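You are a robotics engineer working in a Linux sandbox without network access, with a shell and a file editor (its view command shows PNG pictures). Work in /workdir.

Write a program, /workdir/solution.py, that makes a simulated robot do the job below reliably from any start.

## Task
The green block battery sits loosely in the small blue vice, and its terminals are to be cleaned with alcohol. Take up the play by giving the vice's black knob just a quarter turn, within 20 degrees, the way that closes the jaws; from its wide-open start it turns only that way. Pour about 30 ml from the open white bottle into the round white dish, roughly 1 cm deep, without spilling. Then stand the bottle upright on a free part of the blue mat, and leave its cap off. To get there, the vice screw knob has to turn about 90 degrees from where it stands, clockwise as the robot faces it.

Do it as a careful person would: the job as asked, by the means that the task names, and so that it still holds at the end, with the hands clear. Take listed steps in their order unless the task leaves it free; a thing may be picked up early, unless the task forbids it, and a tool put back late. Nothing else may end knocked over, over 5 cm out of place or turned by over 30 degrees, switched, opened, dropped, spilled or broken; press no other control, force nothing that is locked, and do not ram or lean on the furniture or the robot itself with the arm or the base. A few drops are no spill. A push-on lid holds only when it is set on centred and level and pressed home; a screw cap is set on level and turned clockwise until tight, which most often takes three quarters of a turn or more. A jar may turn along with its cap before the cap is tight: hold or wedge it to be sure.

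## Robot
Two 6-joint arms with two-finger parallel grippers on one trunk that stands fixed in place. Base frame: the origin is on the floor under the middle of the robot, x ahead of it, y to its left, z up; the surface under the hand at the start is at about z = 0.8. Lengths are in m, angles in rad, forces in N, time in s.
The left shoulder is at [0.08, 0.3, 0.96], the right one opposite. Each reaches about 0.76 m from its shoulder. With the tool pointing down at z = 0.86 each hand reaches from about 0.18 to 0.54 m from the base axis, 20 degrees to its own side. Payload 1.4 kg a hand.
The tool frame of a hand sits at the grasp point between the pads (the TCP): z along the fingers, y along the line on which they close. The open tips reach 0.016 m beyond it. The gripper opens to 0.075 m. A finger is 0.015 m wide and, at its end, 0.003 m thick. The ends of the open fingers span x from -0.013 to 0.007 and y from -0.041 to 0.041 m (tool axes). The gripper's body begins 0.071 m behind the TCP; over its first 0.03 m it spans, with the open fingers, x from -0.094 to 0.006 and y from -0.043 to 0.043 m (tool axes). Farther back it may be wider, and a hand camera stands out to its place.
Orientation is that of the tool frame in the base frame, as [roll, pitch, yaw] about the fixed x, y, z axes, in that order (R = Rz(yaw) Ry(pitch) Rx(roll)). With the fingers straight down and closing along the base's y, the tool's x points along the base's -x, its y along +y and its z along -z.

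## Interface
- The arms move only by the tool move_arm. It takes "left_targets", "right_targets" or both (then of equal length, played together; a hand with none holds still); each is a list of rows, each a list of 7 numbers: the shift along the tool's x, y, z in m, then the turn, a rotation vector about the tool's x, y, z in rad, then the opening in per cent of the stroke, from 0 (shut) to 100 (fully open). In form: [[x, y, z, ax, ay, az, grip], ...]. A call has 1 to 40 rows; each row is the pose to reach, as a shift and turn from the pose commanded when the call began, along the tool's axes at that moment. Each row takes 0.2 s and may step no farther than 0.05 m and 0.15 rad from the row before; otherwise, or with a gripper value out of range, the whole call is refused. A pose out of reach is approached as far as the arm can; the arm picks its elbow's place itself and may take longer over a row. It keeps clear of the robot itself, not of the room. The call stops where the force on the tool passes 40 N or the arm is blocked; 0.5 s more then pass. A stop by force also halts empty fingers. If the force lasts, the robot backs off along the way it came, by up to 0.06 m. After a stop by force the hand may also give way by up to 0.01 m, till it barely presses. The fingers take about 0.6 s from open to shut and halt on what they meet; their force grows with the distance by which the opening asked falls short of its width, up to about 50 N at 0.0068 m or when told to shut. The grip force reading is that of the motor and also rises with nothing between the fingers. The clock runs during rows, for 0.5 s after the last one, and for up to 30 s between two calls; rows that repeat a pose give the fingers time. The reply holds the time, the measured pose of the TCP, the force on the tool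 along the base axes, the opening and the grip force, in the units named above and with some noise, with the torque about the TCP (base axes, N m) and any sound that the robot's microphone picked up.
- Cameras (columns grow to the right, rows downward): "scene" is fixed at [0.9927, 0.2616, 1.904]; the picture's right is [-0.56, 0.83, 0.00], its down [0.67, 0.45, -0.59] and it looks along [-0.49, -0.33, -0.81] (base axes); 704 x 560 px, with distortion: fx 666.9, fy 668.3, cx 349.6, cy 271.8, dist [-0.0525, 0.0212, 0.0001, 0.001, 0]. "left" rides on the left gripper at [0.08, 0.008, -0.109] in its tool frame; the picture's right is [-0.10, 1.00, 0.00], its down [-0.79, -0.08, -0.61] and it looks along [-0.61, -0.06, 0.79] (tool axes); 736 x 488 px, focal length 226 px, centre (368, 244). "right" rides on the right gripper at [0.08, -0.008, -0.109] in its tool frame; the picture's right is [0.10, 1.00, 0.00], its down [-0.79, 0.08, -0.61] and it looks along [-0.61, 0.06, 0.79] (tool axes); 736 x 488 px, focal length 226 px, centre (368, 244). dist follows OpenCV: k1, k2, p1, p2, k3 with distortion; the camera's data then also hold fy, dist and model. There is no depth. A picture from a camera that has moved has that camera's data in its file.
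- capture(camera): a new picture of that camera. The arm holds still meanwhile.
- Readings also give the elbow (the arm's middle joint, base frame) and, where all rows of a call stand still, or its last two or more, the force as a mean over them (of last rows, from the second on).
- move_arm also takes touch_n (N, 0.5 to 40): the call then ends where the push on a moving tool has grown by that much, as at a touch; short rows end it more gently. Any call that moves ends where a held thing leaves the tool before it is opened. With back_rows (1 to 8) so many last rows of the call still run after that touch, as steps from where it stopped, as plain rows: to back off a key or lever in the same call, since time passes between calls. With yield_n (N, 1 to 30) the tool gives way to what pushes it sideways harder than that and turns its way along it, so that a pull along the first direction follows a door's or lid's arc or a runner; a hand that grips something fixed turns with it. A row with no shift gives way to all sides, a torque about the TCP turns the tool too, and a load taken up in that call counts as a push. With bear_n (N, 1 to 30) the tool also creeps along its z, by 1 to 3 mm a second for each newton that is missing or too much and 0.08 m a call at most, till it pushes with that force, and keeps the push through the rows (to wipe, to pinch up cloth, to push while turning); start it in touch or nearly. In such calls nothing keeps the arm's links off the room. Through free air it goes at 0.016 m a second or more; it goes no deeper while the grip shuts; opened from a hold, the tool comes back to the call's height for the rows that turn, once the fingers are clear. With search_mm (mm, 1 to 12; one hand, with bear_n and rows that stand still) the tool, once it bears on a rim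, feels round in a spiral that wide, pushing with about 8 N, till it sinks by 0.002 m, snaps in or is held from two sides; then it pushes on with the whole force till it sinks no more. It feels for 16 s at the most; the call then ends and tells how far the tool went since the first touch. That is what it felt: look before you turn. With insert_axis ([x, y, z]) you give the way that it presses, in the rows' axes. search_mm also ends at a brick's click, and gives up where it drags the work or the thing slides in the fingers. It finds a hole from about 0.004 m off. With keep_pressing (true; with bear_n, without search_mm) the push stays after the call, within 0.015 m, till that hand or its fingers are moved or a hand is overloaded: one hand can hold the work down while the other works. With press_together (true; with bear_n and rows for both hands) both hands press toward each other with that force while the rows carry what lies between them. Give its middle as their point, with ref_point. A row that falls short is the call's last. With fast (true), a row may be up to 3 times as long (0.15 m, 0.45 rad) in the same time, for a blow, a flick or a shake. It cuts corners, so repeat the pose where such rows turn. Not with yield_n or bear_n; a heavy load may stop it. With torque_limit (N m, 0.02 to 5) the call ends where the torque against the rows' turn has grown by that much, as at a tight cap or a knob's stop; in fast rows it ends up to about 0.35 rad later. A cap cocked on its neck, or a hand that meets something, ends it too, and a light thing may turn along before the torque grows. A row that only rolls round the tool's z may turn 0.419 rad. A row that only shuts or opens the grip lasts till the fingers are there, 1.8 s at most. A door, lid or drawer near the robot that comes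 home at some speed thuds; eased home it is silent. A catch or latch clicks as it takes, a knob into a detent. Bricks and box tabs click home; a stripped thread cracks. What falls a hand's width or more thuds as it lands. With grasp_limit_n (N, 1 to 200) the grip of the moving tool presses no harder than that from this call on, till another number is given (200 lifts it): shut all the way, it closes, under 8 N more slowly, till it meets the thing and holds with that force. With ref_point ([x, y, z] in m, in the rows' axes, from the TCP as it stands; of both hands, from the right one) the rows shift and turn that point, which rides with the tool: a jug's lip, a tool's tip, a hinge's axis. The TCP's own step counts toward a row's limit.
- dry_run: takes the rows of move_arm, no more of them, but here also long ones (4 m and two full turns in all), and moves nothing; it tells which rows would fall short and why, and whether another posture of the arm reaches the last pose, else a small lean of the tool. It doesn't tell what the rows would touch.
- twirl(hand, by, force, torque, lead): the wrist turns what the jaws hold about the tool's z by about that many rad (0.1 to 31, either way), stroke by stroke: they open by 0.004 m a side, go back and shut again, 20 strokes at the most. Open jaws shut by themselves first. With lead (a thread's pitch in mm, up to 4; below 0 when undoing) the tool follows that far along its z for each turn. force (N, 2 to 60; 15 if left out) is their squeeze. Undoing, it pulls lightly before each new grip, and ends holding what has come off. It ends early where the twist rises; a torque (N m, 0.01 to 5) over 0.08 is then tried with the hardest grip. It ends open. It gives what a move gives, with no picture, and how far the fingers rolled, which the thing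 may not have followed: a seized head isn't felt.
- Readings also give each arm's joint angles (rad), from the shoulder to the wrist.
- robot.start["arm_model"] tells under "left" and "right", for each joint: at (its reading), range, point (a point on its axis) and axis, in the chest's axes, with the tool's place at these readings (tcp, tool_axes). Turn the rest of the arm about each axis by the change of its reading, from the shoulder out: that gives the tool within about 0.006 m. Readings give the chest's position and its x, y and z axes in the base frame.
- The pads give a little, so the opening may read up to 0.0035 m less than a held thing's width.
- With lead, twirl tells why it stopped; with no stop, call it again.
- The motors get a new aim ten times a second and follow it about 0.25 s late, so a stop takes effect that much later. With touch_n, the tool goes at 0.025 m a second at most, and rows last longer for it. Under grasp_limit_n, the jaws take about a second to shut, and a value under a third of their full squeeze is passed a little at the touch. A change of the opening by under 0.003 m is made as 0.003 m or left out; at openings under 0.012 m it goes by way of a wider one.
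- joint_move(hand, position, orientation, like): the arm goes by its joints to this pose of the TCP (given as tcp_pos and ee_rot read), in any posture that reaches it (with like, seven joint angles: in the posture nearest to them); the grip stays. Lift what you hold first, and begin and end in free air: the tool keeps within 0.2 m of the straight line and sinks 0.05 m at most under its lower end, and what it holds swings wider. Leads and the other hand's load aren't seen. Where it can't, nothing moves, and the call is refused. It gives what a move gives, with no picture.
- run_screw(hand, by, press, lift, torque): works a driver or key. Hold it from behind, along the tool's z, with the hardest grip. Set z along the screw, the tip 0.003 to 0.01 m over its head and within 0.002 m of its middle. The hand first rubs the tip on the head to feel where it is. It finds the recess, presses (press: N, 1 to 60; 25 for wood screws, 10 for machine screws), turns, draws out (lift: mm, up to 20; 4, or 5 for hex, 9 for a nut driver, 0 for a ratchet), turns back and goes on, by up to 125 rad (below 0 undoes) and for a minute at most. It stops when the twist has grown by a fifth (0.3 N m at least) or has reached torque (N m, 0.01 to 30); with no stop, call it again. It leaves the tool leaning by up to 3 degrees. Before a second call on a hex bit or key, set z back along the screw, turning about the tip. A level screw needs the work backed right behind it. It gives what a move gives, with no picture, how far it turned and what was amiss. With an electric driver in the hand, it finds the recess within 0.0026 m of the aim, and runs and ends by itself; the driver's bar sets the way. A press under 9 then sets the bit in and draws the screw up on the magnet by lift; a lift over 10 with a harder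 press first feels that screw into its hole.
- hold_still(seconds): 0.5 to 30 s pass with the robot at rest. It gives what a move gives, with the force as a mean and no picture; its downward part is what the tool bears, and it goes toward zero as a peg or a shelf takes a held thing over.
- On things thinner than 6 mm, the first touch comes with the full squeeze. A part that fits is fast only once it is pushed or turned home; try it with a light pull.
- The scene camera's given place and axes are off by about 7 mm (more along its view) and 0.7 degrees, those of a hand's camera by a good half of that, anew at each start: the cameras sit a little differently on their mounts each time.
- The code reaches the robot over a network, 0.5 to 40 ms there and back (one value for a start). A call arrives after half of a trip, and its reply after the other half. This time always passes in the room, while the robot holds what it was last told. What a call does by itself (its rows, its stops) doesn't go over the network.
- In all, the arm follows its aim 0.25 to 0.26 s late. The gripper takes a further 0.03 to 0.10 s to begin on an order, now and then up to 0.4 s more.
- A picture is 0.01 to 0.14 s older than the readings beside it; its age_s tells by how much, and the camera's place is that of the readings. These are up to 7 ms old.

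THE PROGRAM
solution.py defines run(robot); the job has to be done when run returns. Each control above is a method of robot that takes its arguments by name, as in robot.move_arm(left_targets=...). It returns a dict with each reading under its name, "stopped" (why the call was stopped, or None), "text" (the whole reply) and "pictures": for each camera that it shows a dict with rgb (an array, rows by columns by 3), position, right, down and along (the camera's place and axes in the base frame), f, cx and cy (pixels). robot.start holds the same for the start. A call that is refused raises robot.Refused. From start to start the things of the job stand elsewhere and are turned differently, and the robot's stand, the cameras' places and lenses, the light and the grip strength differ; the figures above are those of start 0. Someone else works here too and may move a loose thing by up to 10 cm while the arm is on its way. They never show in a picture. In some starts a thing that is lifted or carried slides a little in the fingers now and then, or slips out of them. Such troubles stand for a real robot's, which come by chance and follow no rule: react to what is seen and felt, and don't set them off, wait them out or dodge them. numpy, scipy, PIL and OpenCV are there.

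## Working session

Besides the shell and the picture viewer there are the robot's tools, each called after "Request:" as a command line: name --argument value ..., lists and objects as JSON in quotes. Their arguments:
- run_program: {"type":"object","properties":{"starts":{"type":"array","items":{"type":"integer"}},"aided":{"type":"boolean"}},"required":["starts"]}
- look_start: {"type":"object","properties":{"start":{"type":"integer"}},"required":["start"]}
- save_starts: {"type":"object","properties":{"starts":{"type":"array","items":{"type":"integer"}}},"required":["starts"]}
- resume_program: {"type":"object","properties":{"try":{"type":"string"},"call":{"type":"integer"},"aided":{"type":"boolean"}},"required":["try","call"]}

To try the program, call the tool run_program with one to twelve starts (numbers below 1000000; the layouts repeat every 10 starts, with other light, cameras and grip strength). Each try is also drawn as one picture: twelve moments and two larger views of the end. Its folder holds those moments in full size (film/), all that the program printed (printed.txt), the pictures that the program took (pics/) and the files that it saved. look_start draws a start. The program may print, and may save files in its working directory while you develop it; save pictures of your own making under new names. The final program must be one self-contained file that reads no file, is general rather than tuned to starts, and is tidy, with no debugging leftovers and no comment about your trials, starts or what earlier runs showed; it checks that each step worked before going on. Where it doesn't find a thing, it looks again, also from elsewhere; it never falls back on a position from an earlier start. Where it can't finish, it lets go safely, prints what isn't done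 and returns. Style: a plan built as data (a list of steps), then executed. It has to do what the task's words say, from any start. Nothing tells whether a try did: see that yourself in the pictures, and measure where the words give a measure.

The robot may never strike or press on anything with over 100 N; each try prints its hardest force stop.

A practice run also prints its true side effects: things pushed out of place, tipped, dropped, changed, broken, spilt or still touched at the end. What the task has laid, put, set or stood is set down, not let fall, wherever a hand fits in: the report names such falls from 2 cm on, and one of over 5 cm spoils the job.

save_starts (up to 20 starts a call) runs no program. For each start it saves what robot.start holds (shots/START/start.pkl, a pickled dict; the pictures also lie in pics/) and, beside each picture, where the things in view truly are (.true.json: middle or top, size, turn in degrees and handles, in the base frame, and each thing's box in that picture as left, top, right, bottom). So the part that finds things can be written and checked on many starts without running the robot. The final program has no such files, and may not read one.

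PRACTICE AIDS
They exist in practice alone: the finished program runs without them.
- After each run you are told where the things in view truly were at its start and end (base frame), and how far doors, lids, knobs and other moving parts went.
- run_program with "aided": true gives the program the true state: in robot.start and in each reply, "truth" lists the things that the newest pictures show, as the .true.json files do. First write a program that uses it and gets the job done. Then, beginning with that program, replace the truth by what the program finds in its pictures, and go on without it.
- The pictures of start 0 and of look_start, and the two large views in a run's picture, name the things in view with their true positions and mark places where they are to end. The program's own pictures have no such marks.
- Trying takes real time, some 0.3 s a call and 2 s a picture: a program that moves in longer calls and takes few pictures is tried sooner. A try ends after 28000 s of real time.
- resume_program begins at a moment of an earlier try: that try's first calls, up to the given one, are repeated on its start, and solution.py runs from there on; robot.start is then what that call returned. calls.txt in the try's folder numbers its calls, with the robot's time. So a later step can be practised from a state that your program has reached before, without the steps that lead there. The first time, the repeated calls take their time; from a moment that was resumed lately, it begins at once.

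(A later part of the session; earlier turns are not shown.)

```bash
cd /workdir; cat src/b_arm.py; cat src/d_plan.py
```

```text
# ---------------------------------------------------------------- the arms

def hand_balls(opening):
    """The hand as balls (x, y, z, radius) in the tool frame."""
    half = opening / 2
    balls = [(-0.044, 0, -0.12, 0.034), (-0.044, 0, -0.16, 0.034), (-0.095, 0, -0.167, 0.036),
             (0.015, 0, -0.118, 0.008), (0.045, 0, -0.118, 0.008), (0.087, 0, -0.118, 0.017)]
    balls += [(x, y, -0.083, 0.016) for x in (-0.005, -0.044, -0.083) for y in (-0.035, 0, 0.035)]
    for side in (-1, 1):
        balls += [(-0.003, side * (half + 0.002), 0.01, 0.007),
                  (-0.008, side * (half + 0.005), -0.018, 0.013)]
        balls += [(x, side * (half + 0.012), -0.057, 0.014) for x in (-0.003, -0.04, -0.078)]
    return np.array(balls)


def placed(frame, balls):
    return np.column_stack([apply(frame, balls[:, :3]), balls[:, 3]])


def headroom(balls):
    """Least height of the balls over the table."""
    return (balls[:, 2] - balls[:, 3]).min() - TABLE


def room(balls, posts):
    """Least distance from the balls to the robot's stand and to upright posts (x, y, radius, top)."""
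    to_stand = norm(np.maximum(np.abs(balls[:, :3]) - STAND_CORNER, 0), axis=1)
    beside = np.maximum(norm(balls[:, None, :2] - posts[:, :2], axis=2) - posts[:, 2], 0)
    above = np.maximum(balls[:, None, 2] - posts[:, 3], 0)
    return (np.column_stack([to_stand, np.hypot(beside, above)]).min(1) - balls[:, 3]).min()


def apart(first, second):
    """Least distance between two sets of balls."""
    distance = norm(first[:, None, :3] - second[None, :, :3], axis=2)
    return (distance - first[:, None, 3] - second[None, :, 3]).min()


class Chain:
    """Forward and inverse kinematics of one arm."""

    def __init__(self, start, side):
        model = start["arm_model"][side]
        chest = pose(np.array(start["chest axes"]).T, start["chest position"])
        self.used = [i for i, axis in enumerate(model["axis"]) if norm(axis) > 0.5]
        self.axes = [unit(chest[:3, :3] @ model["axis"][i]) for i in self.used]
        self.points = apply(chest, np.array(model["point"])[self.used])
        self.home = np.array(model["at"])[self.used]
        self.low, self.high = np.array(model["range"])[self.used].T
        tool_axes = Rotation.from_matrix(np.array(model["tool_axes"]).T).as_matrix()
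        self.tool = chest @ pose(tool_axes, model["tcp"])

    def forward(self, angles):
        """Tool pose, joint axes and joint points."""
        rotation, shift, axes, points = np.eye(3), np.zeros(3), [], []
        for axis, point, change in zip(self.axes, self.points, angles - self.home):
            axes.append(rotation @ axis)
            points.append(rotation @ point + shift)
            rotation = rotation @ turn(axis * change)
            shift = points[-1] - rotation @ point
        return pose(rotation, shift) @ self.tool, np.array(axes), np.array(points)

    def solve(self, goal, angles=None):
        """Joint angles that reach the goal, or None."""
        angles = self.home if angles is None else angles
        for _ in range(30):
            tool, axes, points = self.forward(angles)
            shift, spin = gap(goal, tool)
            error = np.concatenate([shift, 0.2 * spin])
            if norm(error) < 3e-4:
                return angles
            jacobian = np.vstack([np.cross(axes, tool[:3, 3] - points).T, 0.2 * axes.T])
            step = jacobian.T @ np.linalg.solve(jacobian @ jacobian.T + 1e-4 * np.eye(6), error)
            angles = np.clip(angles + step * min(1, 0.5 / np.abs(step).max()), self.low, self.high)
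        return None

    def slack(self, poses):
        """How far all joints stay from their ends over the poses, sag allowed for; -1 if out of reach."""
        least, angles = np.inf, None
        for goal in poses + [nudged(goal, Z * SAG) for goal in poses[::-1]]:
            angles = self.solve(goal, angles)
            if angles is None:
                return -1.0
            least = min(least, (angles - self.low).min(), (self.high - angles).min())
        return least

    def balls(self, goal, opening):
        """Hand and forearm as balls in the base frame."""
        balls = placed(goal, hand_balls(opening))
        angles = self.solve(goal)
        if angles is None:
            return balls
        elbow, wrist = self.forward(angles)[2][2:4]
        forearm = [(*(wrist + (elbow - wrist) * t), 0.042) for t in np.linspace(0, 1, 6)]
        return np.vstack([balls, forearm])

    def bearing(self, point):
        return azimuth_of(point - self.points[0])


class Arm:
    """One arm.  The joints are soft, so the command is led ahead by the lag last measured."""

    def __init__(self, robot, side):
        self.robot, self.side = robot, side
        self.chain = Chain(robot.start, side)
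        self.reply = robot.start
        self.command = self.goal = self.pose
        self.lead = np.zeros(3), np.zeros(3)
        self.opening = STROKE
        self.mount = mount_error(robot.start["pictures"][side], self.pose, self.width)

    @property
    def pose(self):
        rotation = Rotation.from_euler("xyz", self.reply[self.side + "_ee_rot"]).as_matrix()
        return pose(rotation, self.reply[self.side + "_tcp_pos"])

    @property
    def width(self):
        return self.reply[self.side + "_grip_width"]

    def look(self):
        """A picture from the hand's camera, with the hand itself left out."""
        picture = Picture(self.robot.capture(camera=self.side)["pictures"][self.side], self.pose)
        picture.frame[:3, 3] += self.pose[:3, :3] @ self.mount
        for body in hand_bodies(self.width):
            picture.blank(apply(self.pose, body))
        return picture

    def send(self, goals, **options):
        """One call of move_arm, one row for each goal."""
        commands = [nudged(goal, *self.lead) for goal in goals]
        back = inverse(self.command)
        rows = [[*step[:3, 3].tolist(), *turn_vector(step[:3, :3]).tolist(), 100 * self.opening / STROKE]
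                for step in (back @ command for command in commands)]
        self.reply = self.robot.move_arm(**{self.side + "_targets": rows}, **options)
        self.command, self.goal = commands[-1], goals[-1]
        stopped = self.reply["stopped"]
        if stopped or "out of reach" in self.reply["text"]:
            self.command = self.goal = self.pose
            self.lead = np.zeros(3), np.zeros(3)
            raise Trouble(f"the {self.side} arm was stopped: {stopped or 'out of reach'}")

    def correct(self, gain=1.0):
        """Add what the arm fell short by to the lead."""
        shift, spin = gap(self.goal, self.pose)
        self.lead = (np.clip(self.lead[0] + gain * shift, -0.07, 0.07),
                     np.clip(self.lead[1] + gain * spin, -0.15, 0.15))

    def follow(self, goals, step=0.025, swing=0.1, rows=6):
        """Go through the goals, correcting the lead every few rows."""
        path = []
        for goal in goals:
            path += between(path[-1] if path else self.goal, goal, step, swing)
        for first in range(0, len(path), rows):
            self.correct(0.6)
            self.ease(path[first:first + rows])

    def ease(self, goals):
        """Send the goals, with extra rows first where a new lead makes the first step long."""
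        first = nudged(goals[0], *self.lead)
        spin_back = turn(-self.lead[1])
        run_in = [pose(spin_back @ c[:3, :3], c[:3, 3] - self.lead[0])
                  for c in between(self.command, first, 0.04, 0.13)[:-1]]
        self.send(run_in + list(goals))

    def settle(self, near=0.002, tries=5):
        """Creep until the arm reads where it is meant to be."""
        for _ in range(tries):
            shift, spin = gap(self.goal, self.pose)
            if norm(shift) < near and norm(spin) < 6 * near:
                break
            self.correct()
            self.ease([self.goal])

    def move(self, goal, near=0.002, **pace):
        self.follow([goal], **pace)
        self.settle(near)

    def raised(self, goal):
        """The goal lifted to travelling height, pitched towards 45 degrees as far as reach demands."""
        above = nudged(goal, Z * max(0, TRAVEL_Z - goal[2, 3]))
        easy = pose(pointing(self.chain.bearing(above[:3, 3]), deg(45)), above[:3, 3])
        for candidate in [above] + between(above, easy, 1, 0.1):
            if self.chain.slack([candidate]) > 0.2:
                return candidate
        raise Trouble(f"the {self.side} arm cannot get there")

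    def travel(self, goal, near=0.004):
        """With an empty hand: rise, cross above everything on the bench and come down on the goal."""
        start, end = self.raised(self.goal), self.raised(goal)
        self.move(start, near=0.015)
        first, last = self.chain.solve(start), self.chain.solve(end)
        count = int(np.abs(last - first).max() / 0.08) + 1
        path = [self.chain.forward(first + (last - first) * i / count)[0] for i in range(1, count)]
        path = [nudged(p, Z * max(0, TRAVEL_Z - p[2, 3])) for p in path]
        self.follow(path + [end], step=0.035, swing=0.12, rows=12)
        self.move(goal, near)

    def grip(self, opening, **options):
        self.opening = opening
        self.send([self.goal] * 3, **options)

    def withdraw(self, opening):
        """Open and back out of whatever the fingers may be round, and park."""
        if self.pose[2, 3] < TABLE + 0.16:
            self.grip(opening)
            back = self.goal @ pose(np.eye(3), -0.05 * Z)
            if self.chain.slack([back]) > 0.05:
                self.move(back, near=0.01, step=0.012)
        self.park()

    def park(self):
        """Go up and out to the side, where the scene camera sees past the arm."""
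        sign = 1 if self.side == "left" else -1
        goal = pose(pointing(sign * deg(50), deg(55)), [0.25, sign * 0.51, 1.04])
        if norm(gap(goal, self.goal)[0]) > 0.02:
            self.travel(goal, near=0.02)



# ---------------------------------------------------------------- choosing poses

CAMERA_AT = np.array([0.08, 0.0, -0.109])
CAMERA_ALONG = np.array([-0.61, 0.0, 0.79])
CAMERA_DOWN = np.array([-0.79, 0.0, -0.61])
BOTTLE_BALLS = np.array([(0, 0, z, 0.027) for z in (0.02, 0.04, 0.06, 0.085)] + [(0, 0, 0.122, 0.016)])


def knob_pose(vice, roll, lift=0.0):
    """Tool pose on the knob, leaning about the screw; the vice frame has x along the screw."""
    on_axis = pose(turn(X * roll), [0, 0, KNOB_HEIGHT])
    return vice @ on_axis @ pose(pointing(0, KNOB_PITCH), [-0.008, 0, 0.004 + lift])


def choose_stroke(arm, vice, rest, posts):
    """First and last lean of the hand for the next part of the turn, leaning away from what is near."""
    def clear(stroke):
        tools = [knob_pose(vice, roll, lift) for roll in stroke for lift in (0, 0.035)]
        if arm.chain.slack(tools) < 0.05:
            return -1.0
        return min(0.02, *(room(placed(tool, hand_balls(KNOB_OPENING)), posts) for tool in tools))

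    wide, narrow = (rest / np.ceil(rest / deg(most)) for most in (50, 32))
    stroke = max([(-wide / 2, wide / 2), (-narrow / 2, narrow / 2), (-narrow, 0), (0, narrow)], key=clear)
    if clear(stroke) < 0:
        raise Trouble("the hand cannot get at the knob")
    return stroke


def grasp_pose(bottle, heading, back=0.0, lift=0.0, pitch=GRASP_PITCH):
    place = bottle[:3, 3] + (GRASP_DEPTH - back) * level(heading) + (GRASP_HEIGHT + lift) * Z
    return pose(pointing(heading, pitch), place)


def lookout(arm, place, heading):
    """A pose high behind the place, from which the camera looks down on it as steeply as reach allows."""
    for pitch in deg([56, 50, 44, 38]):
        tool = grasp_pose(place, heading, 0.08, 0.14, pitch)
        if arm.chain.slack([tool]) > 0.2:
            return tool
    raise Trouble(f"the {arm.side} hand cannot look there")


def choose_grasp(arm, bottle, posts):
    """Heading from which the arm best reaches the bottle."""
    best, choice = 0.0, None
    for offset in deg(np.arange(-60, 61, 5)):
        heading = arm.chain.bearing(bottle[:3, 3]) + offset
        path = [grasp_pose(bottle, heading, *where) for where in ((0.07, 0.06), (0.07, 0), (0, 0), (0, 0.06))]
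        clear = min(room(placed(tool, hand_balls(STROKE)), posts) for tool in path)
        merit = min(arm.chain.slack(path), 0.35) * min(clear, 0.035) / (1 + 0.3 * abs(offset))
        if clear > 0.005 and merit > best:
            best, choice = merit, heading
    if choice is None:
        raise Trouble("the hand cannot get at the bottle")
    return choice


def righted(tool, hold):
    """The tool pose turned just so far that the bottle is upright."""
    axis = (tool @ hold)[:3, 2]
    normal = np.cross(axis, Z)
    return nudged(tool, 0, normal * np.arctan2(norm(normal), axis[2]) / (norm(normal) + 1e-9))


def loaded_balls(tool, hold):
    return np.vstack([placed(tool, hand_balls(2 * BOTTLE_RADIUS)), placed(tool @ hold, BOTTLE_BALLS)])


class Pour:
    """The bottle's way from upright beside the dish to tipped over it."""

    def __init__(self, dish, heading, side):
        self.centre, self.heading = dish[:3, 3].copy(), heading
        self.toward = level(heading + side)

    def bottle(self, tilt):
        tipped = turn(np.cross(Z, self.toward) * tilt)
        early = np.clip(1 - tilt / deg(45), 0, 1)
        foot_drop = BOTTLE_HEIGHT * np.cos(tilt) + (BOTTLE_RADIUS - MOUTH_RADIUS) * np.sin(tilt)
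        height = max(0.068, foot_drop + 0.032 + (CARRY_HEIGHT - 0.032) * early)
        lip = self.centre - self.toward * (0.01 + 0.1 * early) + Z * height
        return pose(tipped @ turn(Z * self.heading), lip - tipped @ (self.toward * MOUTH_RADIUS + Z * BOTTLE_HEIGHT))

    def tool(self, tilt, hold):
        return self.bottle(tilt) @ inverse(hold)


def hidden(eye, targets, balls):
    """Share of the targets that the balls hide from the eye."""
    rays, to_balls = targets - eye, balls[:, :3] - eye
    along = np.clip(rays @ to_balls.T / (rays ** 2).sum(1)[:, None], 0, 1)
    miss = norm(along[:, :, None] * rays[:, None] - to_balls[None], axis=2)
    return (miss < balls[:, 3]).any(1).mean()


def dish_views(arm, dish, posts):
    """Poses from which the arm's camera sees the far inner wall of the dish."""
    views = []
    middle = dish[:3, 3] + Z * 0.015
    rim = np.array([dish[:3, 3] + 0.05 * level(a) + Z * DISH_HEIGHT for a in deg(np.arange(0, 360, 45))])
    for around, distance, aside, pitch in itertools.product(
            deg(np.arange(-90, 91, 15)), (0.15, 0.18, 0.22, 0.27, 0.32), deg([-40, -20, 20, 40]), deg([40, 55])):
        heading = arm.chain.bearing(middle) + around
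        eye = middle - distance * (np.cos(deg(40)) * level(heading) - np.sin(deg(40)) * Z)
        axes = pointing(heading + aside, pitch)
        tool = pose(axes, eye - axes @ CAMERA_AT)
        local = (rim - eye) @ axes
        depth = local @ CAMERA_ALONG
        if (np.abs(local @ CAMERA_DOWN) > 0.95 * depth).any() or (np.abs(local[:, 1]) > 1.4 * depth).any():
            continue
        gripper = hand_balls(0)[hand_balls(0)[:, 0] < 0.03]
        if hidden(eye, rim, placed(tool, gripper)) or arm.chain.slack([tool]) < 0.15:
            continue
        balls = arm.chain.balls(tool, 0)
        if min(room(balls, posts), headroom(balls)) > 0.025:
            wall = np.array([dish[:3, 3] + DISH_BORE * level(heading + a) + Z * z
                             for a in deg([-60, -30, 0, 30, 60]) for z in (0.005, 0.02)])
            views.append((tool, eye, wall, balls, distance))
    return views


def choose_pour(carrier, watcher, dish, hold, posts):
    """A way to pour, and a pose for the other hand to watch from; posts are the things but the dish."""
    views = dish_views(watcher, dish, np.vstack([posts, [*dish[:2, 3], DISH_RADIUS, TABLE + DISH_HEIGHT]]))
    best, choice = np.inf, None
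    for offset, side in itertools.product(deg(np.arange(-20, 51, 10)), deg([40, 50, 60, 70])):
        pour = Pour(dish, carrier.chain.bearing(dish[:3, 3]) + offset, side)
        tools = [pour.tool(tilt, hold) for tilt in deg([0, 25, 50, 75, 90, 100])]
        slack = carrier.chain.slack(tools)
        if slack < 0.15:
            continue
        bodies = [np.vstack([carrier.chain.balls(tool, 2 * BOTTLE_RADIUS), placed(tool @ hold, BOTTLE_BALLS)])
                  for tool in tools]
        swept, pouring = np.vstack(bodies), np.vstack(bodies[3:])
        low = min(room(swept, posts), headroom(swept))
        for tool, eye, wall, balls, distance in views:
            spare = apart(swept, balls)
            cost = (10 * distance + side + 3 * hidden(eye, wall, pouring + [0, 0, 0, 0.006])
                    + 3 * max(0, 0.35 - slack) + 60 * max(0, 0.05 - spare) + 100 * max(0, 0.02 - low))
            if spare > 0.025 and low > 0 and cost < best:
                best, choice = cost, (pour, tool)
    if choice is None:
        raise Trouble("there is no room to pour")
    return choice


def choose_stand(arm, spots, hold, posts):
    """Tool pose that stands the bottle on the best of the spots (place, clearance)."""
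    options = []
    for place, clearance in spots:
        reach = norm(place[:2] - arm.chain.points[0, :2])
        if reach < 0.76:
            options.append(((min(clearance, 0.055) - BOTTLE_RADIUS) * (1.5 - reach), place))
    best, choice = 0.0, None
    for worth, place in sorted(options, key=lambda option: -option[0]):
        for offset, lean in itertools.product(deg([0, -10, 10, -20, 20, -30, 30, -40, 40]), deg([0, -5, 5])):
            merit = worth / (1 + 0.2 * abs(offset) + 3 * abs(lean))
            if merit <= best:
                continue
            heading = arm.chain.bearing(place) + offset
            tool = standing(place, heading, place[2]) @ pose(turn(Y * lean), [0, 0, 0]) @ inverse(hold)
            path = [nudged(tool, -0.07 * level(heading) + 0.03 * Z), tool, nudged(tool, Z * CARRY_HEIGHT)]
            balls = np.vstack([placed(step, hand_balls(STROKE)) for step in path[:2]])
            merit *= np.clip(min(room(balls, posts) / 0.025, headroom(balls) / 0.016), 0, 1)
            if merit > best and room(placed(tool @ hold, BOTTLE_BALLS), posts) > 0:
                merit *= min(arm.chain.slack(path) / 0.25, 1)
                if merit > best:
                    best, choice = merit, tool
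    if choice is None:
        raise Trouble("no free place for the bottle is within reach")
    return choice
```

```bash
cd /workdir; cat src/c_see.py; cat dev/trace.py; cat dev/build.sh
```

```text
# ---------------------------------------------------------------- pictures and shapes

class Picture:
    """A picture as planes of brightness, blueness and greenness, all logarithmic."""

    def __init__(self, data, tool=None):
        self.frame = pose(np.column_stack([data["right"], data["down"], data["along"]]), data["position"])
        self.tool = tool
        self.focal = np.array([data["f"], data.get("fy", data["f"])])
        self.centre = np.array([data["cx"], data["cy"]]) - 0.5
        self.dist = data.get("dist", np.zeros(5))
        smooth = cv2.GaussianBlur(data["rgb"].astype(np.float32), (0, 0), 0.6)
        red, green, blue = cv2.split(np.log(smooth + 12))
        self.planes = np.dstack([(red + green + blue) / 3, blue - red, green - (red + blue) / 2])
        self.planes -= np.median(self.planes[::4, ::4], axis=(0, 1))

    @property
    def eye(self):
        return self.frame[:3, 3]

    def project(self, points):
        local = (points - self.eye) @ self.frame[:3, :3]
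        flat = local[..., :2] / np.maximum(local[..., 2:], 0.01)
        square = np.minimum((flat ** 2).sum(-1, keepdims=True), 4)
        return self.centre + self.focal * flat * (1 + self.dist[0] * square + self.dist[1] * square ** 2)

    def sample(self, pixels):
        """The planes at pixels (rows, columns, 2); NaN outside the picture and where it is blanked."""
        return cv2.remap(self.planes, pixels.astype(np.float32), None, cv2.INTER_LINEAR,
                         borderValue=(np.nan,) * 3)

    def blank(self, points):
        """Leave out what a convex body with these corners hides."""
        mask = np.zeros(self.planes.shape[:2], np.uint8)
        cv2.fillConvexPoly(mask, cv2.convexHull(np.int32(self.project(points))), 1)
        self.planes[cv2.dilate(mask, np.ones((7, 7))) > 0] = np.nan


def box(xs, ys, zs):
    return np.array(list(itertools.product(xs, ys, zs)))


def drum(*rings, count=32):
    """Corners of a round body about z with rings (radius, height)."""
    return np.array([radius * level(angle) + Z * height for radius, height in rings
                     for angle in np.linspace(0, 2 * np.pi, count, endpoint=False)])


class Shape:
    """A thing as convex parts (corners, colour); colours are planes less those of the table."""

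    def __init__(self, parts, pitch=0.003, is_round=True):
        self.corners = [corners for corners, _ in parts]
        self.faces = [np.unique(ConvexHull(corners).equations.round(9), axis=0) for corners in self.corners]
        self.colours = np.array([colour for _, colour in parts] + [(0, 0, 0)], float)
        self.pitch, self.is_round = pitch, is_round

    def part_seen(self, eye, targets):
        """Index of the part that each ray meets first; the last index stands for none."""
        depths = []
        for faces in self.faces:
            rate = (targets - eye) @ faces[:, :3].T + 1e-12
            crossing = -(faces[:, :3] @ eye + faces[:, 3]) / rate
            enter = np.where(rate < 0, crossing, -np.inf).max(1)
            depths.append(np.where(enter < np.where(rate > 0, crossing, np.inf).min(1), enter, np.inf))
        return np.argmin(depths + [np.full(len(targets), 1e9)], axis=0)

    def outline(self, eye):
        """Points on the edges that show from the eye, their tangents, and the colour steps across them.

        The step is zero where a pale part meets the background, which may be lighter or darker.
        """
        along = unit(self.corners[0].mean(0) - eye)
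        right = unit(np.cross(along, [0.01, 0.02, 1]))
        axes = np.column_stack([right, np.cross(along, right), along])
        points, tangents, owners = [], [], []
        for index, corners in enumerate(self.corners):
            local = (corners - eye) @ axes
            order = cv2.convexHull(np.float32(100 * local[:, :2] / local[:, 2:]), returnPoints=False)[:, 0]
            loop = corners[np.append(order, order[0])]
            sides = np.diff(loop, axis=0)
            lengths = norm(sides, axis=1)
            starts = np.cumsum(lengths) - lengths
            marks = np.arange(self.pitch / 2, lengths.sum(), self.pitch)
            side = np.searchsorted(starts, marks) - 1
            tangents.append(sides[side] / lengths[side, None])
            points.append(loop[side] + tangents[-1] * (marks - starts[side])[:, None])
            owners.append(np.full(len(marks), index))
        points, tangents, owners = map(np.concatenate, (points, tangents, owners))
        outward = np.cross(tangents, points - eye)
        outward /= norm(outward, axis=1, keepdims=True)
        inner, outer = (self.part_seen(eye, points + outward * side) for side in (-0.0004, 0.0004))
        steps = self.colours[inner] - self.colours[outer]
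        shown = (inner == owners) & steps.any(1)
        steps[(outer == len(self.corners)) & (norm(steps, axis=1) < 0.2)] = 0
        return points[shown], tangents[shown], steps[shown]


WHITE, BLUE, BLACK, GREEN = (0.05, 0, 0), (-0.7, 0.9, 0), (-1.1, 0.1, 0), (-0.7, 0.4, 0.55)

BOTTLE = Shape([(drum((0.022, 0), (BOTTLE_RADIUS, 0.003), (BOTTLE_RADIUS, 0.02)), (-0.1, 0, 0)),
                (drum((0.0253, 0.02), (0.0253, 0.0695)), WHITE),
                (drum((0.0253, 0.0695), (0.0253, 0.078)), BLUE),
                (drum((BOTTLE_RADIUS, 0.078), (BOTTLE_RADIUS, 0.098), (0.013, 0.1155)), WHITE),
                (drum((0.014, 0.1155), (0.014, 0.1175)), BLUE),
                (drum((0.012, 0.1175), (0.012, BOTTLE_HEIGHT)), WHITE),
                (drum((MOUTH_RADIUS, BOTTLE_HEIGHT), (MOUTH_RADIUS, BOTTLE_HEIGHT + 0.0001)), (-0.6, 0, 0))])
DISH = Shape([(drum((DISH_RADIUS - 0.001, 0), (DISH_RADIUS, DISH_HEIGHT - 0.0002), count=48), WHITE),
              (drum((DISH_RADIUS, DISH_HEIGHT - 0.0002), (DISH_RADIUS, DISH_HEIGHT), count=48), (0.25, 0, 0)),
              (drum((DISH_BORE, DISH_HEIGHT), (DISH_BORE, DISH_HEIGHT + 0.0001), count=48), (0, 0, 0))])
VICE = Shape([(np.vstack([box((0.011, 0.131), (-0.035, 0.035), (0, 0.008)),
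                          box((0.018, 0.124), (-0.042, 0.042), (0, 0.008))]), BLUE),
              (drum((0.0142, -0.009), (0.0142, 0.006))[:, [2, 1, 0]] + Z * KNOB_HEIGHT, BLACK),
              (box((0.011, 0.0245), (-0.014, 0.014), (0.008, 0.038)), BLUE),
              (box((0.058, 0.075), (-0.031, 0.031), (0.008, 0.052)), BLUE),
              (box((0.075, 0.078), (-0.031, 0.031), (0.022, 0.05)), BLACK),
              (box((0.079, 0.1), (-0.022, 0.024), (0.021, 0.047)), GREEN),
              (box((0.101, 0.105), (-0.031, 0.031), (0.022, 0.05)), BLACK),
              (box((0.105, 0.122), (-0.031, 0.031), (0.008, 0.052)), BLUE)], pitch=0.004, is_round=False)


def fingers(opening):
    """The ends of the two fingers in the tool frame."""
    end = np.vstack([box((-0.01, 0.007), (0, 0.003), (0.016,)), box((-0.027, 0.006), (0, 0.009), (-0.013,))])
    return Shape([((end + Y * (opening / 2 + 0.0005)) * [1, side, 1], BLACK) for side in (-1, 1)], pitch=0.0015)


def hand_bodies(opening):
    """Corners of convex bodies that cover the hand, in the tool frame."""
    tip = box((-0.013, 0.007), (0, 0.004), (0.016,))
    middle = box((-0.028, 0.007), (0, 0.011), (-0.013,))
    root = box((-0.06, 0.007), (0, 0.03), (-0.06,))
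    bodies = [(np.vstack(pair) + Y * opening / 2) * [1, side, 1]
              for pair in ((tip, middle), (middle, root)) for side in (-1, 1)]
    return bodies + [box((-0.094, 0.007), (-0.06, 0.06), (-0.056, -0.1))]


# ---------------------------------------------------------------- fitting shapes to pictures

def traced(picture, shape, frame):
    """The shape's outline at that pose: points in its own frame, pixels, outward normals, colour steps."""
    points, tangents, steps = shape.outline(apply(inverse(frame), picture.eye))
    pixels = picture.project(apply(frame, points))
    ahead = picture.project(apply(frame, points + 1e-4 * tangents)) - pixels
    normals = ahead[:, ::-1] * [1, -1] / (norm(ahead, axis=1, keepdims=True) + 1e-9)
    return points, pixels, normals, steps


def likeness(inside, outside, steps):
    """How well the colours (point, trial, plane) on both sides match the expected steps; 1 is a good edge."""
    seen, size = inside - outside, norm(steps, axis=1)[:, None] + 1e-6
    along = np.einsum("ptc,pc->pt", seen, steps) / size
    strength = np.sqrt(np.einsum("ptc,ptc->pt", seen, seen)) + 1e-6
    tinted, dark = (inside[..., 1] ** 2 + inside[..., 2] ** 2) / 0.2, np.minimum(inside[..., 0] + 0.3, 0)
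    pale = 1 / (1 + tinted ** 2 + 8 * dark ** 4)
    return np.where(size < 0.01, pale * np.minimum(strength / 0.12, 1 + 0.1 * strength),
                    along * np.abs(along) / strength / (0.4 * size))


def slopes_of(picture, place, spread, values, points):
    """Pixels that the points move for one spread of each parameter: (point, 2, parameter)."""
    pixels = picture.project(apply(place(values), points))
    return np.dstack([picture.project(apply(place(values + 0.01 * nudge), points)) - pixels
                      for nudge in np.diag(spread)]) / 0.01


def trust_in(steps):
    """Edges of white on the pale table count less than those with a known colour step."""
    return np.where(steps.any(1), 1.0, 0.4)


def fit(picture, shape, place, spread, start=None, reaches=(6, 4, 3, 2, 2, 2)):
    """Parameters for which the shape at place(parameters) lies on the picture's edges, and how well."""
    values = np.zeros(len(spread)) if start is None else start
    for reach in reaches:
        points, pixels, normals, steps = traced(picture, shape, place(values))
        if len(points) < 10:
            return values, 0.0
        offsets = np.arange(-reach - 1.5, reach + 1.6, 0.5)
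        profiles = picture.sample(pixels[:, None] + normals[:, None] * offsets[:, None])
        match = likeness(profiles[:, :-4], profiles[:, 4:], steps)
        trust = trust_in(steps) * ~np.isnan(match).any(1)
        match, offsets = np.nan_to_num(match), offsets[3:-3]
        before, here, after = match[:, :-2], match[:, 1:-1], match[:, 2:]
        merit = np.tanh(np.maximum(here, 0)) * ((here >= before) & (here > after))
        best = np.arange(len(points)), (merit * np.exp(-0.7 * (offsets / reach) ** 2)).argmax(1)
        bend = np.maximum(2 * here[best] - before[best] - after[best], 1e-6)
        found = offsets[best[1]] + np.clip(0.25 * (after[best] - before[best]) / bend, -0.25, 0.25)
        slopes = np.einsum("pc,pck->pk", normals, slopes_of(picture, place, spread, values, points))
        change = np.zeros(len(spread))
        for _ in range(4):
            weights = 0.5 * trust * merit[best] / (1 + ((found - slopes @ change) / (0.3 * reach)) ** 2)
            change = np.linalg.solve(slopes.T @ (weights[:, None] * slopes) + np.eye(len(spread)),
                                     slopes.T @ (weights * found) - values / spread)
        values = values + change * spread
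    agreed = merit[best] * np.exp(-0.5 * (found - slopes @ change) ** 2)
    return values, (trust * agreed).sum() / max(trust.sum(), 0.6 * trust_in(steps).sum())


def slide(picture, shape, frame, reach, stride):
    """The shift in pixels at which the shape's outline matches best, and how well."""
    _, pixels, normals, steps = traced(picture, shape, frame)
    some = slice(None, None, len(pixels) // 100 + 1)
    pixels, normals, steps = pixels[some], stride * normals[some], steps[some]
    line = np.arange(-reach, reach + 1, stride)
    shifts = np.dstack(np.meshgrid(line, line)).reshape(-1, 2)
    inside, outside = (picture.sample((pixels + side * normals)[:, None] + shifts) for side in (-1, 1))
    trust = trust_in(steps) ** 2
    scores = trust @ np.tanh(np.nan_to_num(likeness(inside, outside, steps))) / trust.sum()
    return shifts[scores.argmax()], scores.max()


def search(picture, shape, place, spread, starts, reach, stride):
    """Slide the shape about from each start, and fit it from the likeliest."""
    leads = []
    for start in starts:
        origin = place(start)[:3, 3]
        in_frame = np.all(np.abs(picture.project(origin) - picture.centre) < picture.centre + 20)
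        if in_frame and (origin - picture.eye) @ picture.frame[:3, 2] > 0.06:
            leads.append((*slide(picture, shape, place(start), reach, stride), start))
    results = [(np.zeros(len(spread)), 0.0)]
    for shift, _, start in sorted(leads, key=lambda lead: -lead[1])[:6]:
        points = shape.outline(apply(inverse(place(start)), picture.eye))[0][::5]
        slopes = slopes_of(picture, place, spread, start, points).reshape(-1, len(spread))
        change = np.linalg.solve(slopes.T @ slopes + np.eye(len(spread)), slopes.T @ np.tile(shift, len(points)))
        reaches = stride * np.array([3, 2, 1.5, 1, 1, 1])
        results.append(fit(picture, shape, place, spread, start + change * spread, np.maximum(reaches, 2)))
    best = max(results, key=lambda result: result[1])
    return max(best, fit(picture, shape, place, spread, best[0]), key=lambda result: result[1]) if leads else best


def find_in_scene(picture, shape):
    """Where the thing stands on the bench by the fixed camera, and how well it matches."""
    yaws = [0] if shape.is_round else deg(np.arange(-60, 61, 15))
    starts = np.array(list(itertools.product(np.arange(0.3, 0.8, 0.06), np.arange(-0.36, 0.43, 0.06), yaws)))
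    stride = 1 if shape.is_round else 2
    values, quality = search(picture, shape, lambda v: standing(v, v[2]), np.ones(3), starts, 20, stride)
    return standing(values, values[2] * (not shape.is_round)), quality


Sighting = namedtuple("Sighting", "place apparent quality")


def find_from_hand(picture, shape, guess, radius):
    """Look for a standing thing within a radius of the guess.

    The hand's error in height and angle is fitted along with the thing's shift and yaw.  The place
    is where the hand's readings have to go to meet the thing; apparent is its pose in the picture.
    """
    def apparent(values):
        true_tool = nudged(picture.tool, Z * values[3], values[4:])
        return picture.tool @ inverse(true_tool) @ nudged(guess, [*values[:2], 0], Z * values[2])

    line = np.arange(-radius, radius + 0.001, 0.025)
    yaws = deg([-24, 0, 24]) if radius > 0.05 and not shape.is_round else [0]
    starts = [np.array([x, y, yaw, 0, 0, 0, 0]) for x in line for y in line for yaw in yaws
              if np.hypot(x, y) < radius + 0.013]
    spread = np.array([0.2, 0.2, 0.001 if shape.is_round else 0.5, 0.004, *deg([3, 3, 3])])
    values, quality = search(picture, shape, apparent, spread, starts, 30, 2)
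    return Sighting(nudged(guess, [*values[:2], -values[3]], Z * values[2]), apparent(values), quality)


def find_held(picture, hold):
    """The bottle's pose in the tool frame, looked for near the given one, and how well it matches."""
    def place(values):
        return picture.tool @ pose(turn(values[3:]), values[:3]) @ hold

    spread = np.array([0.008, 0.002, 0.008, 0.03, 0.08, 0.03])
    values, quality = search(picture, BOTTLE, place, spread, [np.zeros(6)], 24, 2)
    return inverse(picture.tool) @ place(values), quality


def find_mouth(picture, bottle):
    """How far the bottle's mouth is from where that pose would have it, and how well the bottle matches."""
    middle = pose(np.eye(3), Z * 0.07)

    def place(values):
        return nudged(bottle @ middle, values[:3], values[3:]) @ inverse(middle)

    spread = np.array([0.008, 0.008, 0.004, 0.04, 0.04, 0.04])
    values, quality = search(picture, BOTTLE, place, spread, [np.zeros(6)], 24, 2)
    return apply(place(values), Z * BOTTLE_HEIGHT) - apply(bottle, Z * BOTTLE_HEIGHT), quality


def mount_error(data, tool, opening):
    """How far the hand camera sits from its given place (tool axes), from where it sees the fingers."""
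    shift, quality = fit(Picture(data), fingers(opening), lambda v: tool @ pose(np.eye(3), v), np.full(3, 0.004),
                         reaches=(14, 10, 7, 5, 3, 2, 2))
    return -shift * (quality > 0.15)


def read_dish(picture, dish):
    """The ml in the dish (0 while too shallow to read), and how much bluer its floor is than its wall.

    The liquid tints the far inner wall faintly blue up to its level.
    """
    shift, quality = fit(picture, DISH, lambda v: nudged(dish, v), np.full(3, 0.002), reaches=(4, 2, 2))
    if quality < 0.3 or norm(shift) > 0.005:
        raise Trouble("the dish is no longer where it was")
    heights = np.arange(-0.004, DISH_HEIGHT, 0.00025)
    away = azimuth_of(-apply(inverse(dish), picture.eye))
    arc = DISH_BORE * np.array([level(away + angle) for angle in deg(np.arange(-60, 61, 1.5))])
    wall = picture.sample(picture.project(apply(dish, arc + Z * heights[:, None, None])))
    shown = (np.abs(wall[..., 0] - np.nanmedian(wall[..., 0])) < 0.7).all(0)
    if shown.mean() < 0.35:
        raise Trouble("the wall of the dish is hidden")
    blueness = trim_mean(wall[:, shown, 1], 0.15, axis=1)
    steps = np.convolve(blueness, np.repeat([-0.1, 0, 0.1], [10, 1, 10]), "same")
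    steps[(heights < 0.0065) | (heights > 0.0265)] = 0
    tint = blueness[heights < DISH_FLOOR].mean() - blueness[(heights > 0.02) & (heights < 0.027)].mean()
    return (heights[steps.argmax()] - DISH_FLOOR) * ML_PER_METRE * (steps.max() > 0.011), tint


class TopView:
    """The bench from above: how much bare mat lies round each cell, and low clutter as posts.

    Clutter is whatever lies on the mat, and anything blue beside it, such as the cap.
    """

    CELL = 0.0025

    def __init__(self, picture):
        xs, ys = np.arange(0.3, 1.0, self.CELL), np.arange(-0.7, 0.5, self.CELL)
        self.cells = np.dstack(np.meshgrid(xs, ys, MAT_TOP, indexing="ij"))
        brightness, blueness, greenness = cv2.split(np.nan_to_num(picture.sample(picture.project(self.cells))))
        blue = brightness + blueness / 2 - greenness / 3
        mat = blueness > max(0.7, 0.55 * np.percentile(blueness, 97))
        bare = mat & (cv2.morphologyEx(blue, cv2.MORPH_BLACKHAT, np.ones((7, 7))) < 0.22)
        self.clearance = self.depth_within(bare)
        core = np.uint8(self.depth_within(mat) > 0.024)
        if core.any():
            cv2.fillConvexPoly(core, cv2.convexHull(cv2.findNonZero(core)), 1)
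        from_core = self.CELL * cv2.distanceTransform(1 - core, cv2.DIST_L2, 5)
        clutter = ((from_core < 0.012) & ~bare) | ((from_core > 0.038) & (self.depth_within(blueness > 0.4) > 0.004))
        taken = cv2.dilate(np.uint8(clutter), np.ones((4, 4)))[::4, ::4] > 0
        self.posts = self.cells[::4, ::4][taken][:, [0, 1, 2, 2]] * [1, 1, 0, 1] + [0, 0, 0.004, 0.022]

    def depth_within(self, mask):
        return self.CELL * cv2.distanceTransform(np.pad(np.uint8(mask), 1), cv2.DIST_L2, 5)[1:-1, 1:-1]

    def clearance_at(self, frame):
        return self.clearance.flat[norm(self.cells - frame[:3, 3], axis=2).argmin()]

    def spots(self):
        """Places with room for the bottle, and their clearance."""
        cells, clearance = self.cells[::3, ::3], self.clearance[::3, ::3]
        roomy = clearance > BOTTLE_RADIUS + 0.005
        return list(zip(cells[roomy], clearance[roomy]))



# development trace
import time as _time
np.set_printoptions(precision=4, suppress=True, linewidth=200)
_log = []
def _wrap(name, show):
    f = globals()[name]
    def g(*a, **k):
        t = _time.process_time()
        try:
            r = f(*a, **k)
        except Trouble as e:
            _say(name, 'TROUBLE', e); raise
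        _say(name, show(r, *a), f'{_time.process_time() - t:.2f}s'); return r
    globals()[name] = g
def _say(*a):
    with open('log.txt', 'a') as f: print(f'{_now[0]:6.1f}', *a, file=f)
_now = [0.0]; _arms = {}
_send = Arm.send
def _send2(self, goals, **o):
    _arms[self.side] = self
    try: _send(self, goals, **o)
    finally: _now[0] = self.reply['time_s']
Arm.send = _send2
_n = lambda s: {id(VICE): 'vice', id(BOTTLE): 'bottle', id(DISH): 'dish'}[id(s)]
_wrap('find_in_scene', lambda r, p, s: f'{_n(s)} {r[0][:2, 3]} yaw {np.degrees(azimuth_of(r[0][:3, 0])):.0f} q {r[1]:.2f}')
_wrap('find_from_hand', lambda r, p, s, g, rad: f'{_n(s)} r={rad} {r.place[:3, 3]} yaw {np.degrees(azimuth_of(r.place[:3, 0])):.0f} q {r.quality:.2f}')
_wrap('find_held', lambda r, p, h: f'q {r[1]:.2f} mouth {1000 * (apply(inverse(h) @ r[0], Z * .133) - Z * .133).round(4)} rot {np.degrees(turn_vector((inverse(h) @ r[0])[:3, :3])).round(1)} w {_arms["right"].width}')
_wrap('find_mouth', lambda r, p, b: f'{(r[0] * 1000).round(1)} q {r[1]:.2f}')
_wrap('read_dish', lambda r, p, d: f'ml {r[0]:.1f} tint {r[1] * 1000:.0f} tilt {np.degrees(np.arccos(min(1, (_arms["right"].pose @ _job[0].hold)[2, 2]))):.1f}')
_wrap('choose_grasp', lambda r, *a: f'{np.degrees(r):.0f}')
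_wrap('choose_stroke', lambda r, *a: f'{np.degrees(r).round()}')
_wrap('choose_pour', lambda r, *a: f'head {np.degrees(r[0].heading):.0f} toward {np.degrees(azimuth_of(r[0].toward)):.0f} eye {apply(r[1], CAMERA_AT) - r[0].centre}')
_wrap('choose_stand', lambda r, arm, s, h, p: f'{(r @ h)[:3, 3]} head {np.degrees(azimuth_of(r[:3, 2])):.0f}')
_job = [None]; _init = Job.__init__
def _init2(self, robot):
    _job[0] = self; _init(self, robot)
Job.__init__ = _init2
#!/bin/bash
cd /workdir; cat src/a_head.py src/b_arm.py src/c_see.py src/d_plan.py src/e_job.py "$@" > solution.py; python -m pyflakes solution.py 2>/dev/null; awk 'length>120{print FILENAME": "FNR" is "length}' solution.py; wc -l solution.py
```

```bash
cd /workdir; cat runs/013_start20/calls.txt | cut -c1-200 | head -90; cat runs/013_start20/log.txt | head -30; ls runs/013_start20/pics | head -40
```

```text
1 1.4 s move_arm
2 3.0 s move_arm
3 4.2 s move_arm
4 7.0 s move_arm
5 7.8 s move_arm
6 8.9 s move_arm
7 10.4 s move_arm
8 11.8 s move_arm
9 14.5 s move_arm
10 15.2 s move_arm
11 15.3 s capture
12 24.7 s move_arm
13 27.6 s move_arm
14 28.9 s move_arm
15 30.3 s move_arm
16 31.0 s move_arm
17 31.0 s capture
18 32.9 s move_arm
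19 33.8 s move_arm
20 34.5 s move_arm
21 35.3 s move_arm
22 36.0 s move_arm
23 36.0 s capture
24 40.4 s move_arm
25 41.5 s move_arm
26 42.3 s move_arm
27 43.0 s move_arm
28 43.8 s move_arm
29 44.5 s move_arm
30 45.2 s move_arm
31 47.4 s move_arm
32 50.3 s move_arm
33 51.4 s move_arm
34 52.4 s move_arm
35 53.1 s move_arm
36 54.0 s move_arm
37 55.8 s move_arm
38 56.8 s move_arm
39 57.8 s move_arm
40 58.5 s move_arm
41 59.2 s move_arm
42 60.0 s move_arm
43 60.7 s move_arm
44 61.4 s move_arm
45 61.4 s capture
46 62.4 s move_arm
47 63.2 s move_arm
48 64.3 s move_arm
49 66.4 s move_arm
50 69.4 s move_arm
51 70.5 s move_arm
52 71.4 s move_arm
53 72.4 s move_arm
54 74.1 s move_arm
55 77.1 s move_arm
56 78.8 s move_arm
57 79.5 s move_arm
58 80.4 s move_arm
59 83.4 s move_arm
60 86.0 s move_arm
61 86.7 s move_arm
62 87.5 s move_arm
63 87.5 s capture
64 88.7 s move_arm
65 90.0 s move_arm
66 90.0 s capture
67 91.3 s move_arm
68 91.3 s capture
69 92.9 s move_arm
70 92.9 s capture
71 94.1 s move_arm
72 94.8 s move_arm
73 94.9 s capture
74 96.5 s move_arm
75 98.4 s move_arm
76 98.4 s capture
77 99.4 s move_arm
78 100.2 s move_arm
79 100.2 s capture
80 101.6 s move_arm
81 101.6 s capture
82 104.9 s move_arm
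83 106.0 s move_arm
84 106.0 s capture
85 107.5 s move_arm
86 108.6 s move_arm
87 108.6 s capture
88 109.4 s move_arm
89 109.4 s capture
90 110.8 s move_arm
  15.2 find_in_scene vice [0.4335 0.1528] yaw -0 q 0.54 5.12s
  15.2 find_in_scene bottle [ 0.3945 -0.18  ] yaw 0 q 0.55 1.59s
  15.2 find_in_scene dish [ 0.5283 -0.1345] yaw 0 q 0.60 1.97s
  31.0 find_from_hand vice r=0.025 [0.4462 0.149  0.7967] yaw 5 q 0.67 0.24s
  31.0 choose_stroke [-22.  22.] 0.03s
  36.0 find_from_hand vice r=0.025 [0.446  0.1472 0.7983] yaw 5 q 0.52 0.24s
  36.0 find_from_hand vice r=0.15 [0.446  0.1472 0.7983] yaw 5 q 0.52 3.38s
  54.0 choose_stroke [-22.  22.] 0.03s
  61.4 find_from_hand vice r=0.025 [0.4459 0.1462 0.7983] yaw 5 q 0.57 0.24s
  79.5 choose_grasp 53 0.16s
  87.5 find_from_hand bottle r=0.025 [ 0.4019 -0.1776  0.8022] yaw -0 q 0.67 0.24s
  87.5 choose_grasp 55 0.17s
  90.0 find_from_hand bottle r=0.025 [ 0.3983 -0.1811  0.8064] yaw 0 q 0.64 0.26s
  91.3 find_from_hand bottle r=0.025 [ 0.3949 -0.1806  0.8072] yaw 0 q 0.68 0.23s
  92.9 find_from_hand bottle r=0.025 [ 0.394  -0.1793  0.8077] yaw -0 q 0.67 0.23s
  94.8 find_from_hand bottle r=0.025 [ 0.3937 -0.1786  0.8075] yaw -0 q 0.65 0.23s
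  98.4 find_held q 0.50 mouth [-5.7 -0.7 -1. ] rot [ 0.8 -3.4  0. ] w 0.0488 0.06s
 100.2 find_held q 0.49 mouth [-1.  -0.8 -0. ] rot [ 0.2 -0.3  0. ] w 0.0486 0.05s
 101.6 find_held q 0.47 mouth [-0.7  0.  -0.2] rot [ 0.2 -0.5  0.1] w 0.0486 0.05s
 101.6 choose_pour head 69 toward 119 eye [-0.1106  0.1747  0.1886] 1.79s
 106.0 find_held q 0.46 mouth [-0.  -0.6 -0.1] rot [-0.   0.1  0.1] w 0.0486 0.05s
 108.6 find_held q 0.47 mouth [-2.3 -0.7  0.2] rot [ 0.7 -1.4  0. ] w 0.0486 0.05s
 109.4 find_held q 0.47 mouth [-1.8 -0.7  0.2] rot [ 0.6 -1.2  0. ] w 0.0486 0.04s
 119.4 find_from_hand dish r=0.025 [ 0.5421 -0.1348  0.8025] yaw 0 q 0.80 0.17s
 119.4 find_from_hand dish r=0.025 [ 0.5302 -0.146   0.8099] yaw -0 q 0.68 0.17s
 119.4 read_dish ml 0.0 tint -0 tilt 0.3 0.01s
 122.0 find_held q 0.48 mouth [-0.8 -0.6 -0. ] rot [ 0.6 -0.5  0.1] w 0.0486 0.05s
 122.0 read_dish ml 0.0 tint 1 tilt 24.4 0.01s
 124.3 find_held q 0.54 mouth [-0.  -0.4 -0.3] rot [0.4 0.3 0.2] w 0.0486 0.04s
 124.3 find_mouth [ -0.1 -10.3   3.6] q 0.47 0.05s
000_left.json
000_left.png
000_right.json
000_right.png
000_scene.json
000_scene.png
013_scene.json
013_scene.png
021_left.json
021_left.png
028_left.json
028_left.png
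054_left.json
054_left.png
076_right.json
076_right.png
080_right.json
080_right.png
082_right.json
082_right.png
084_right.json
084_right.png
088_right.json
088_right.png
091_right.json
091_right.png
095_right.json
095_right.png
097_right.json
097_right.png
101_right.json
101_right.png
104_right.json
104_right.png
106_right.json
106_right.png
114_left.json
114_left.png
115_right.json
115_right.png
```

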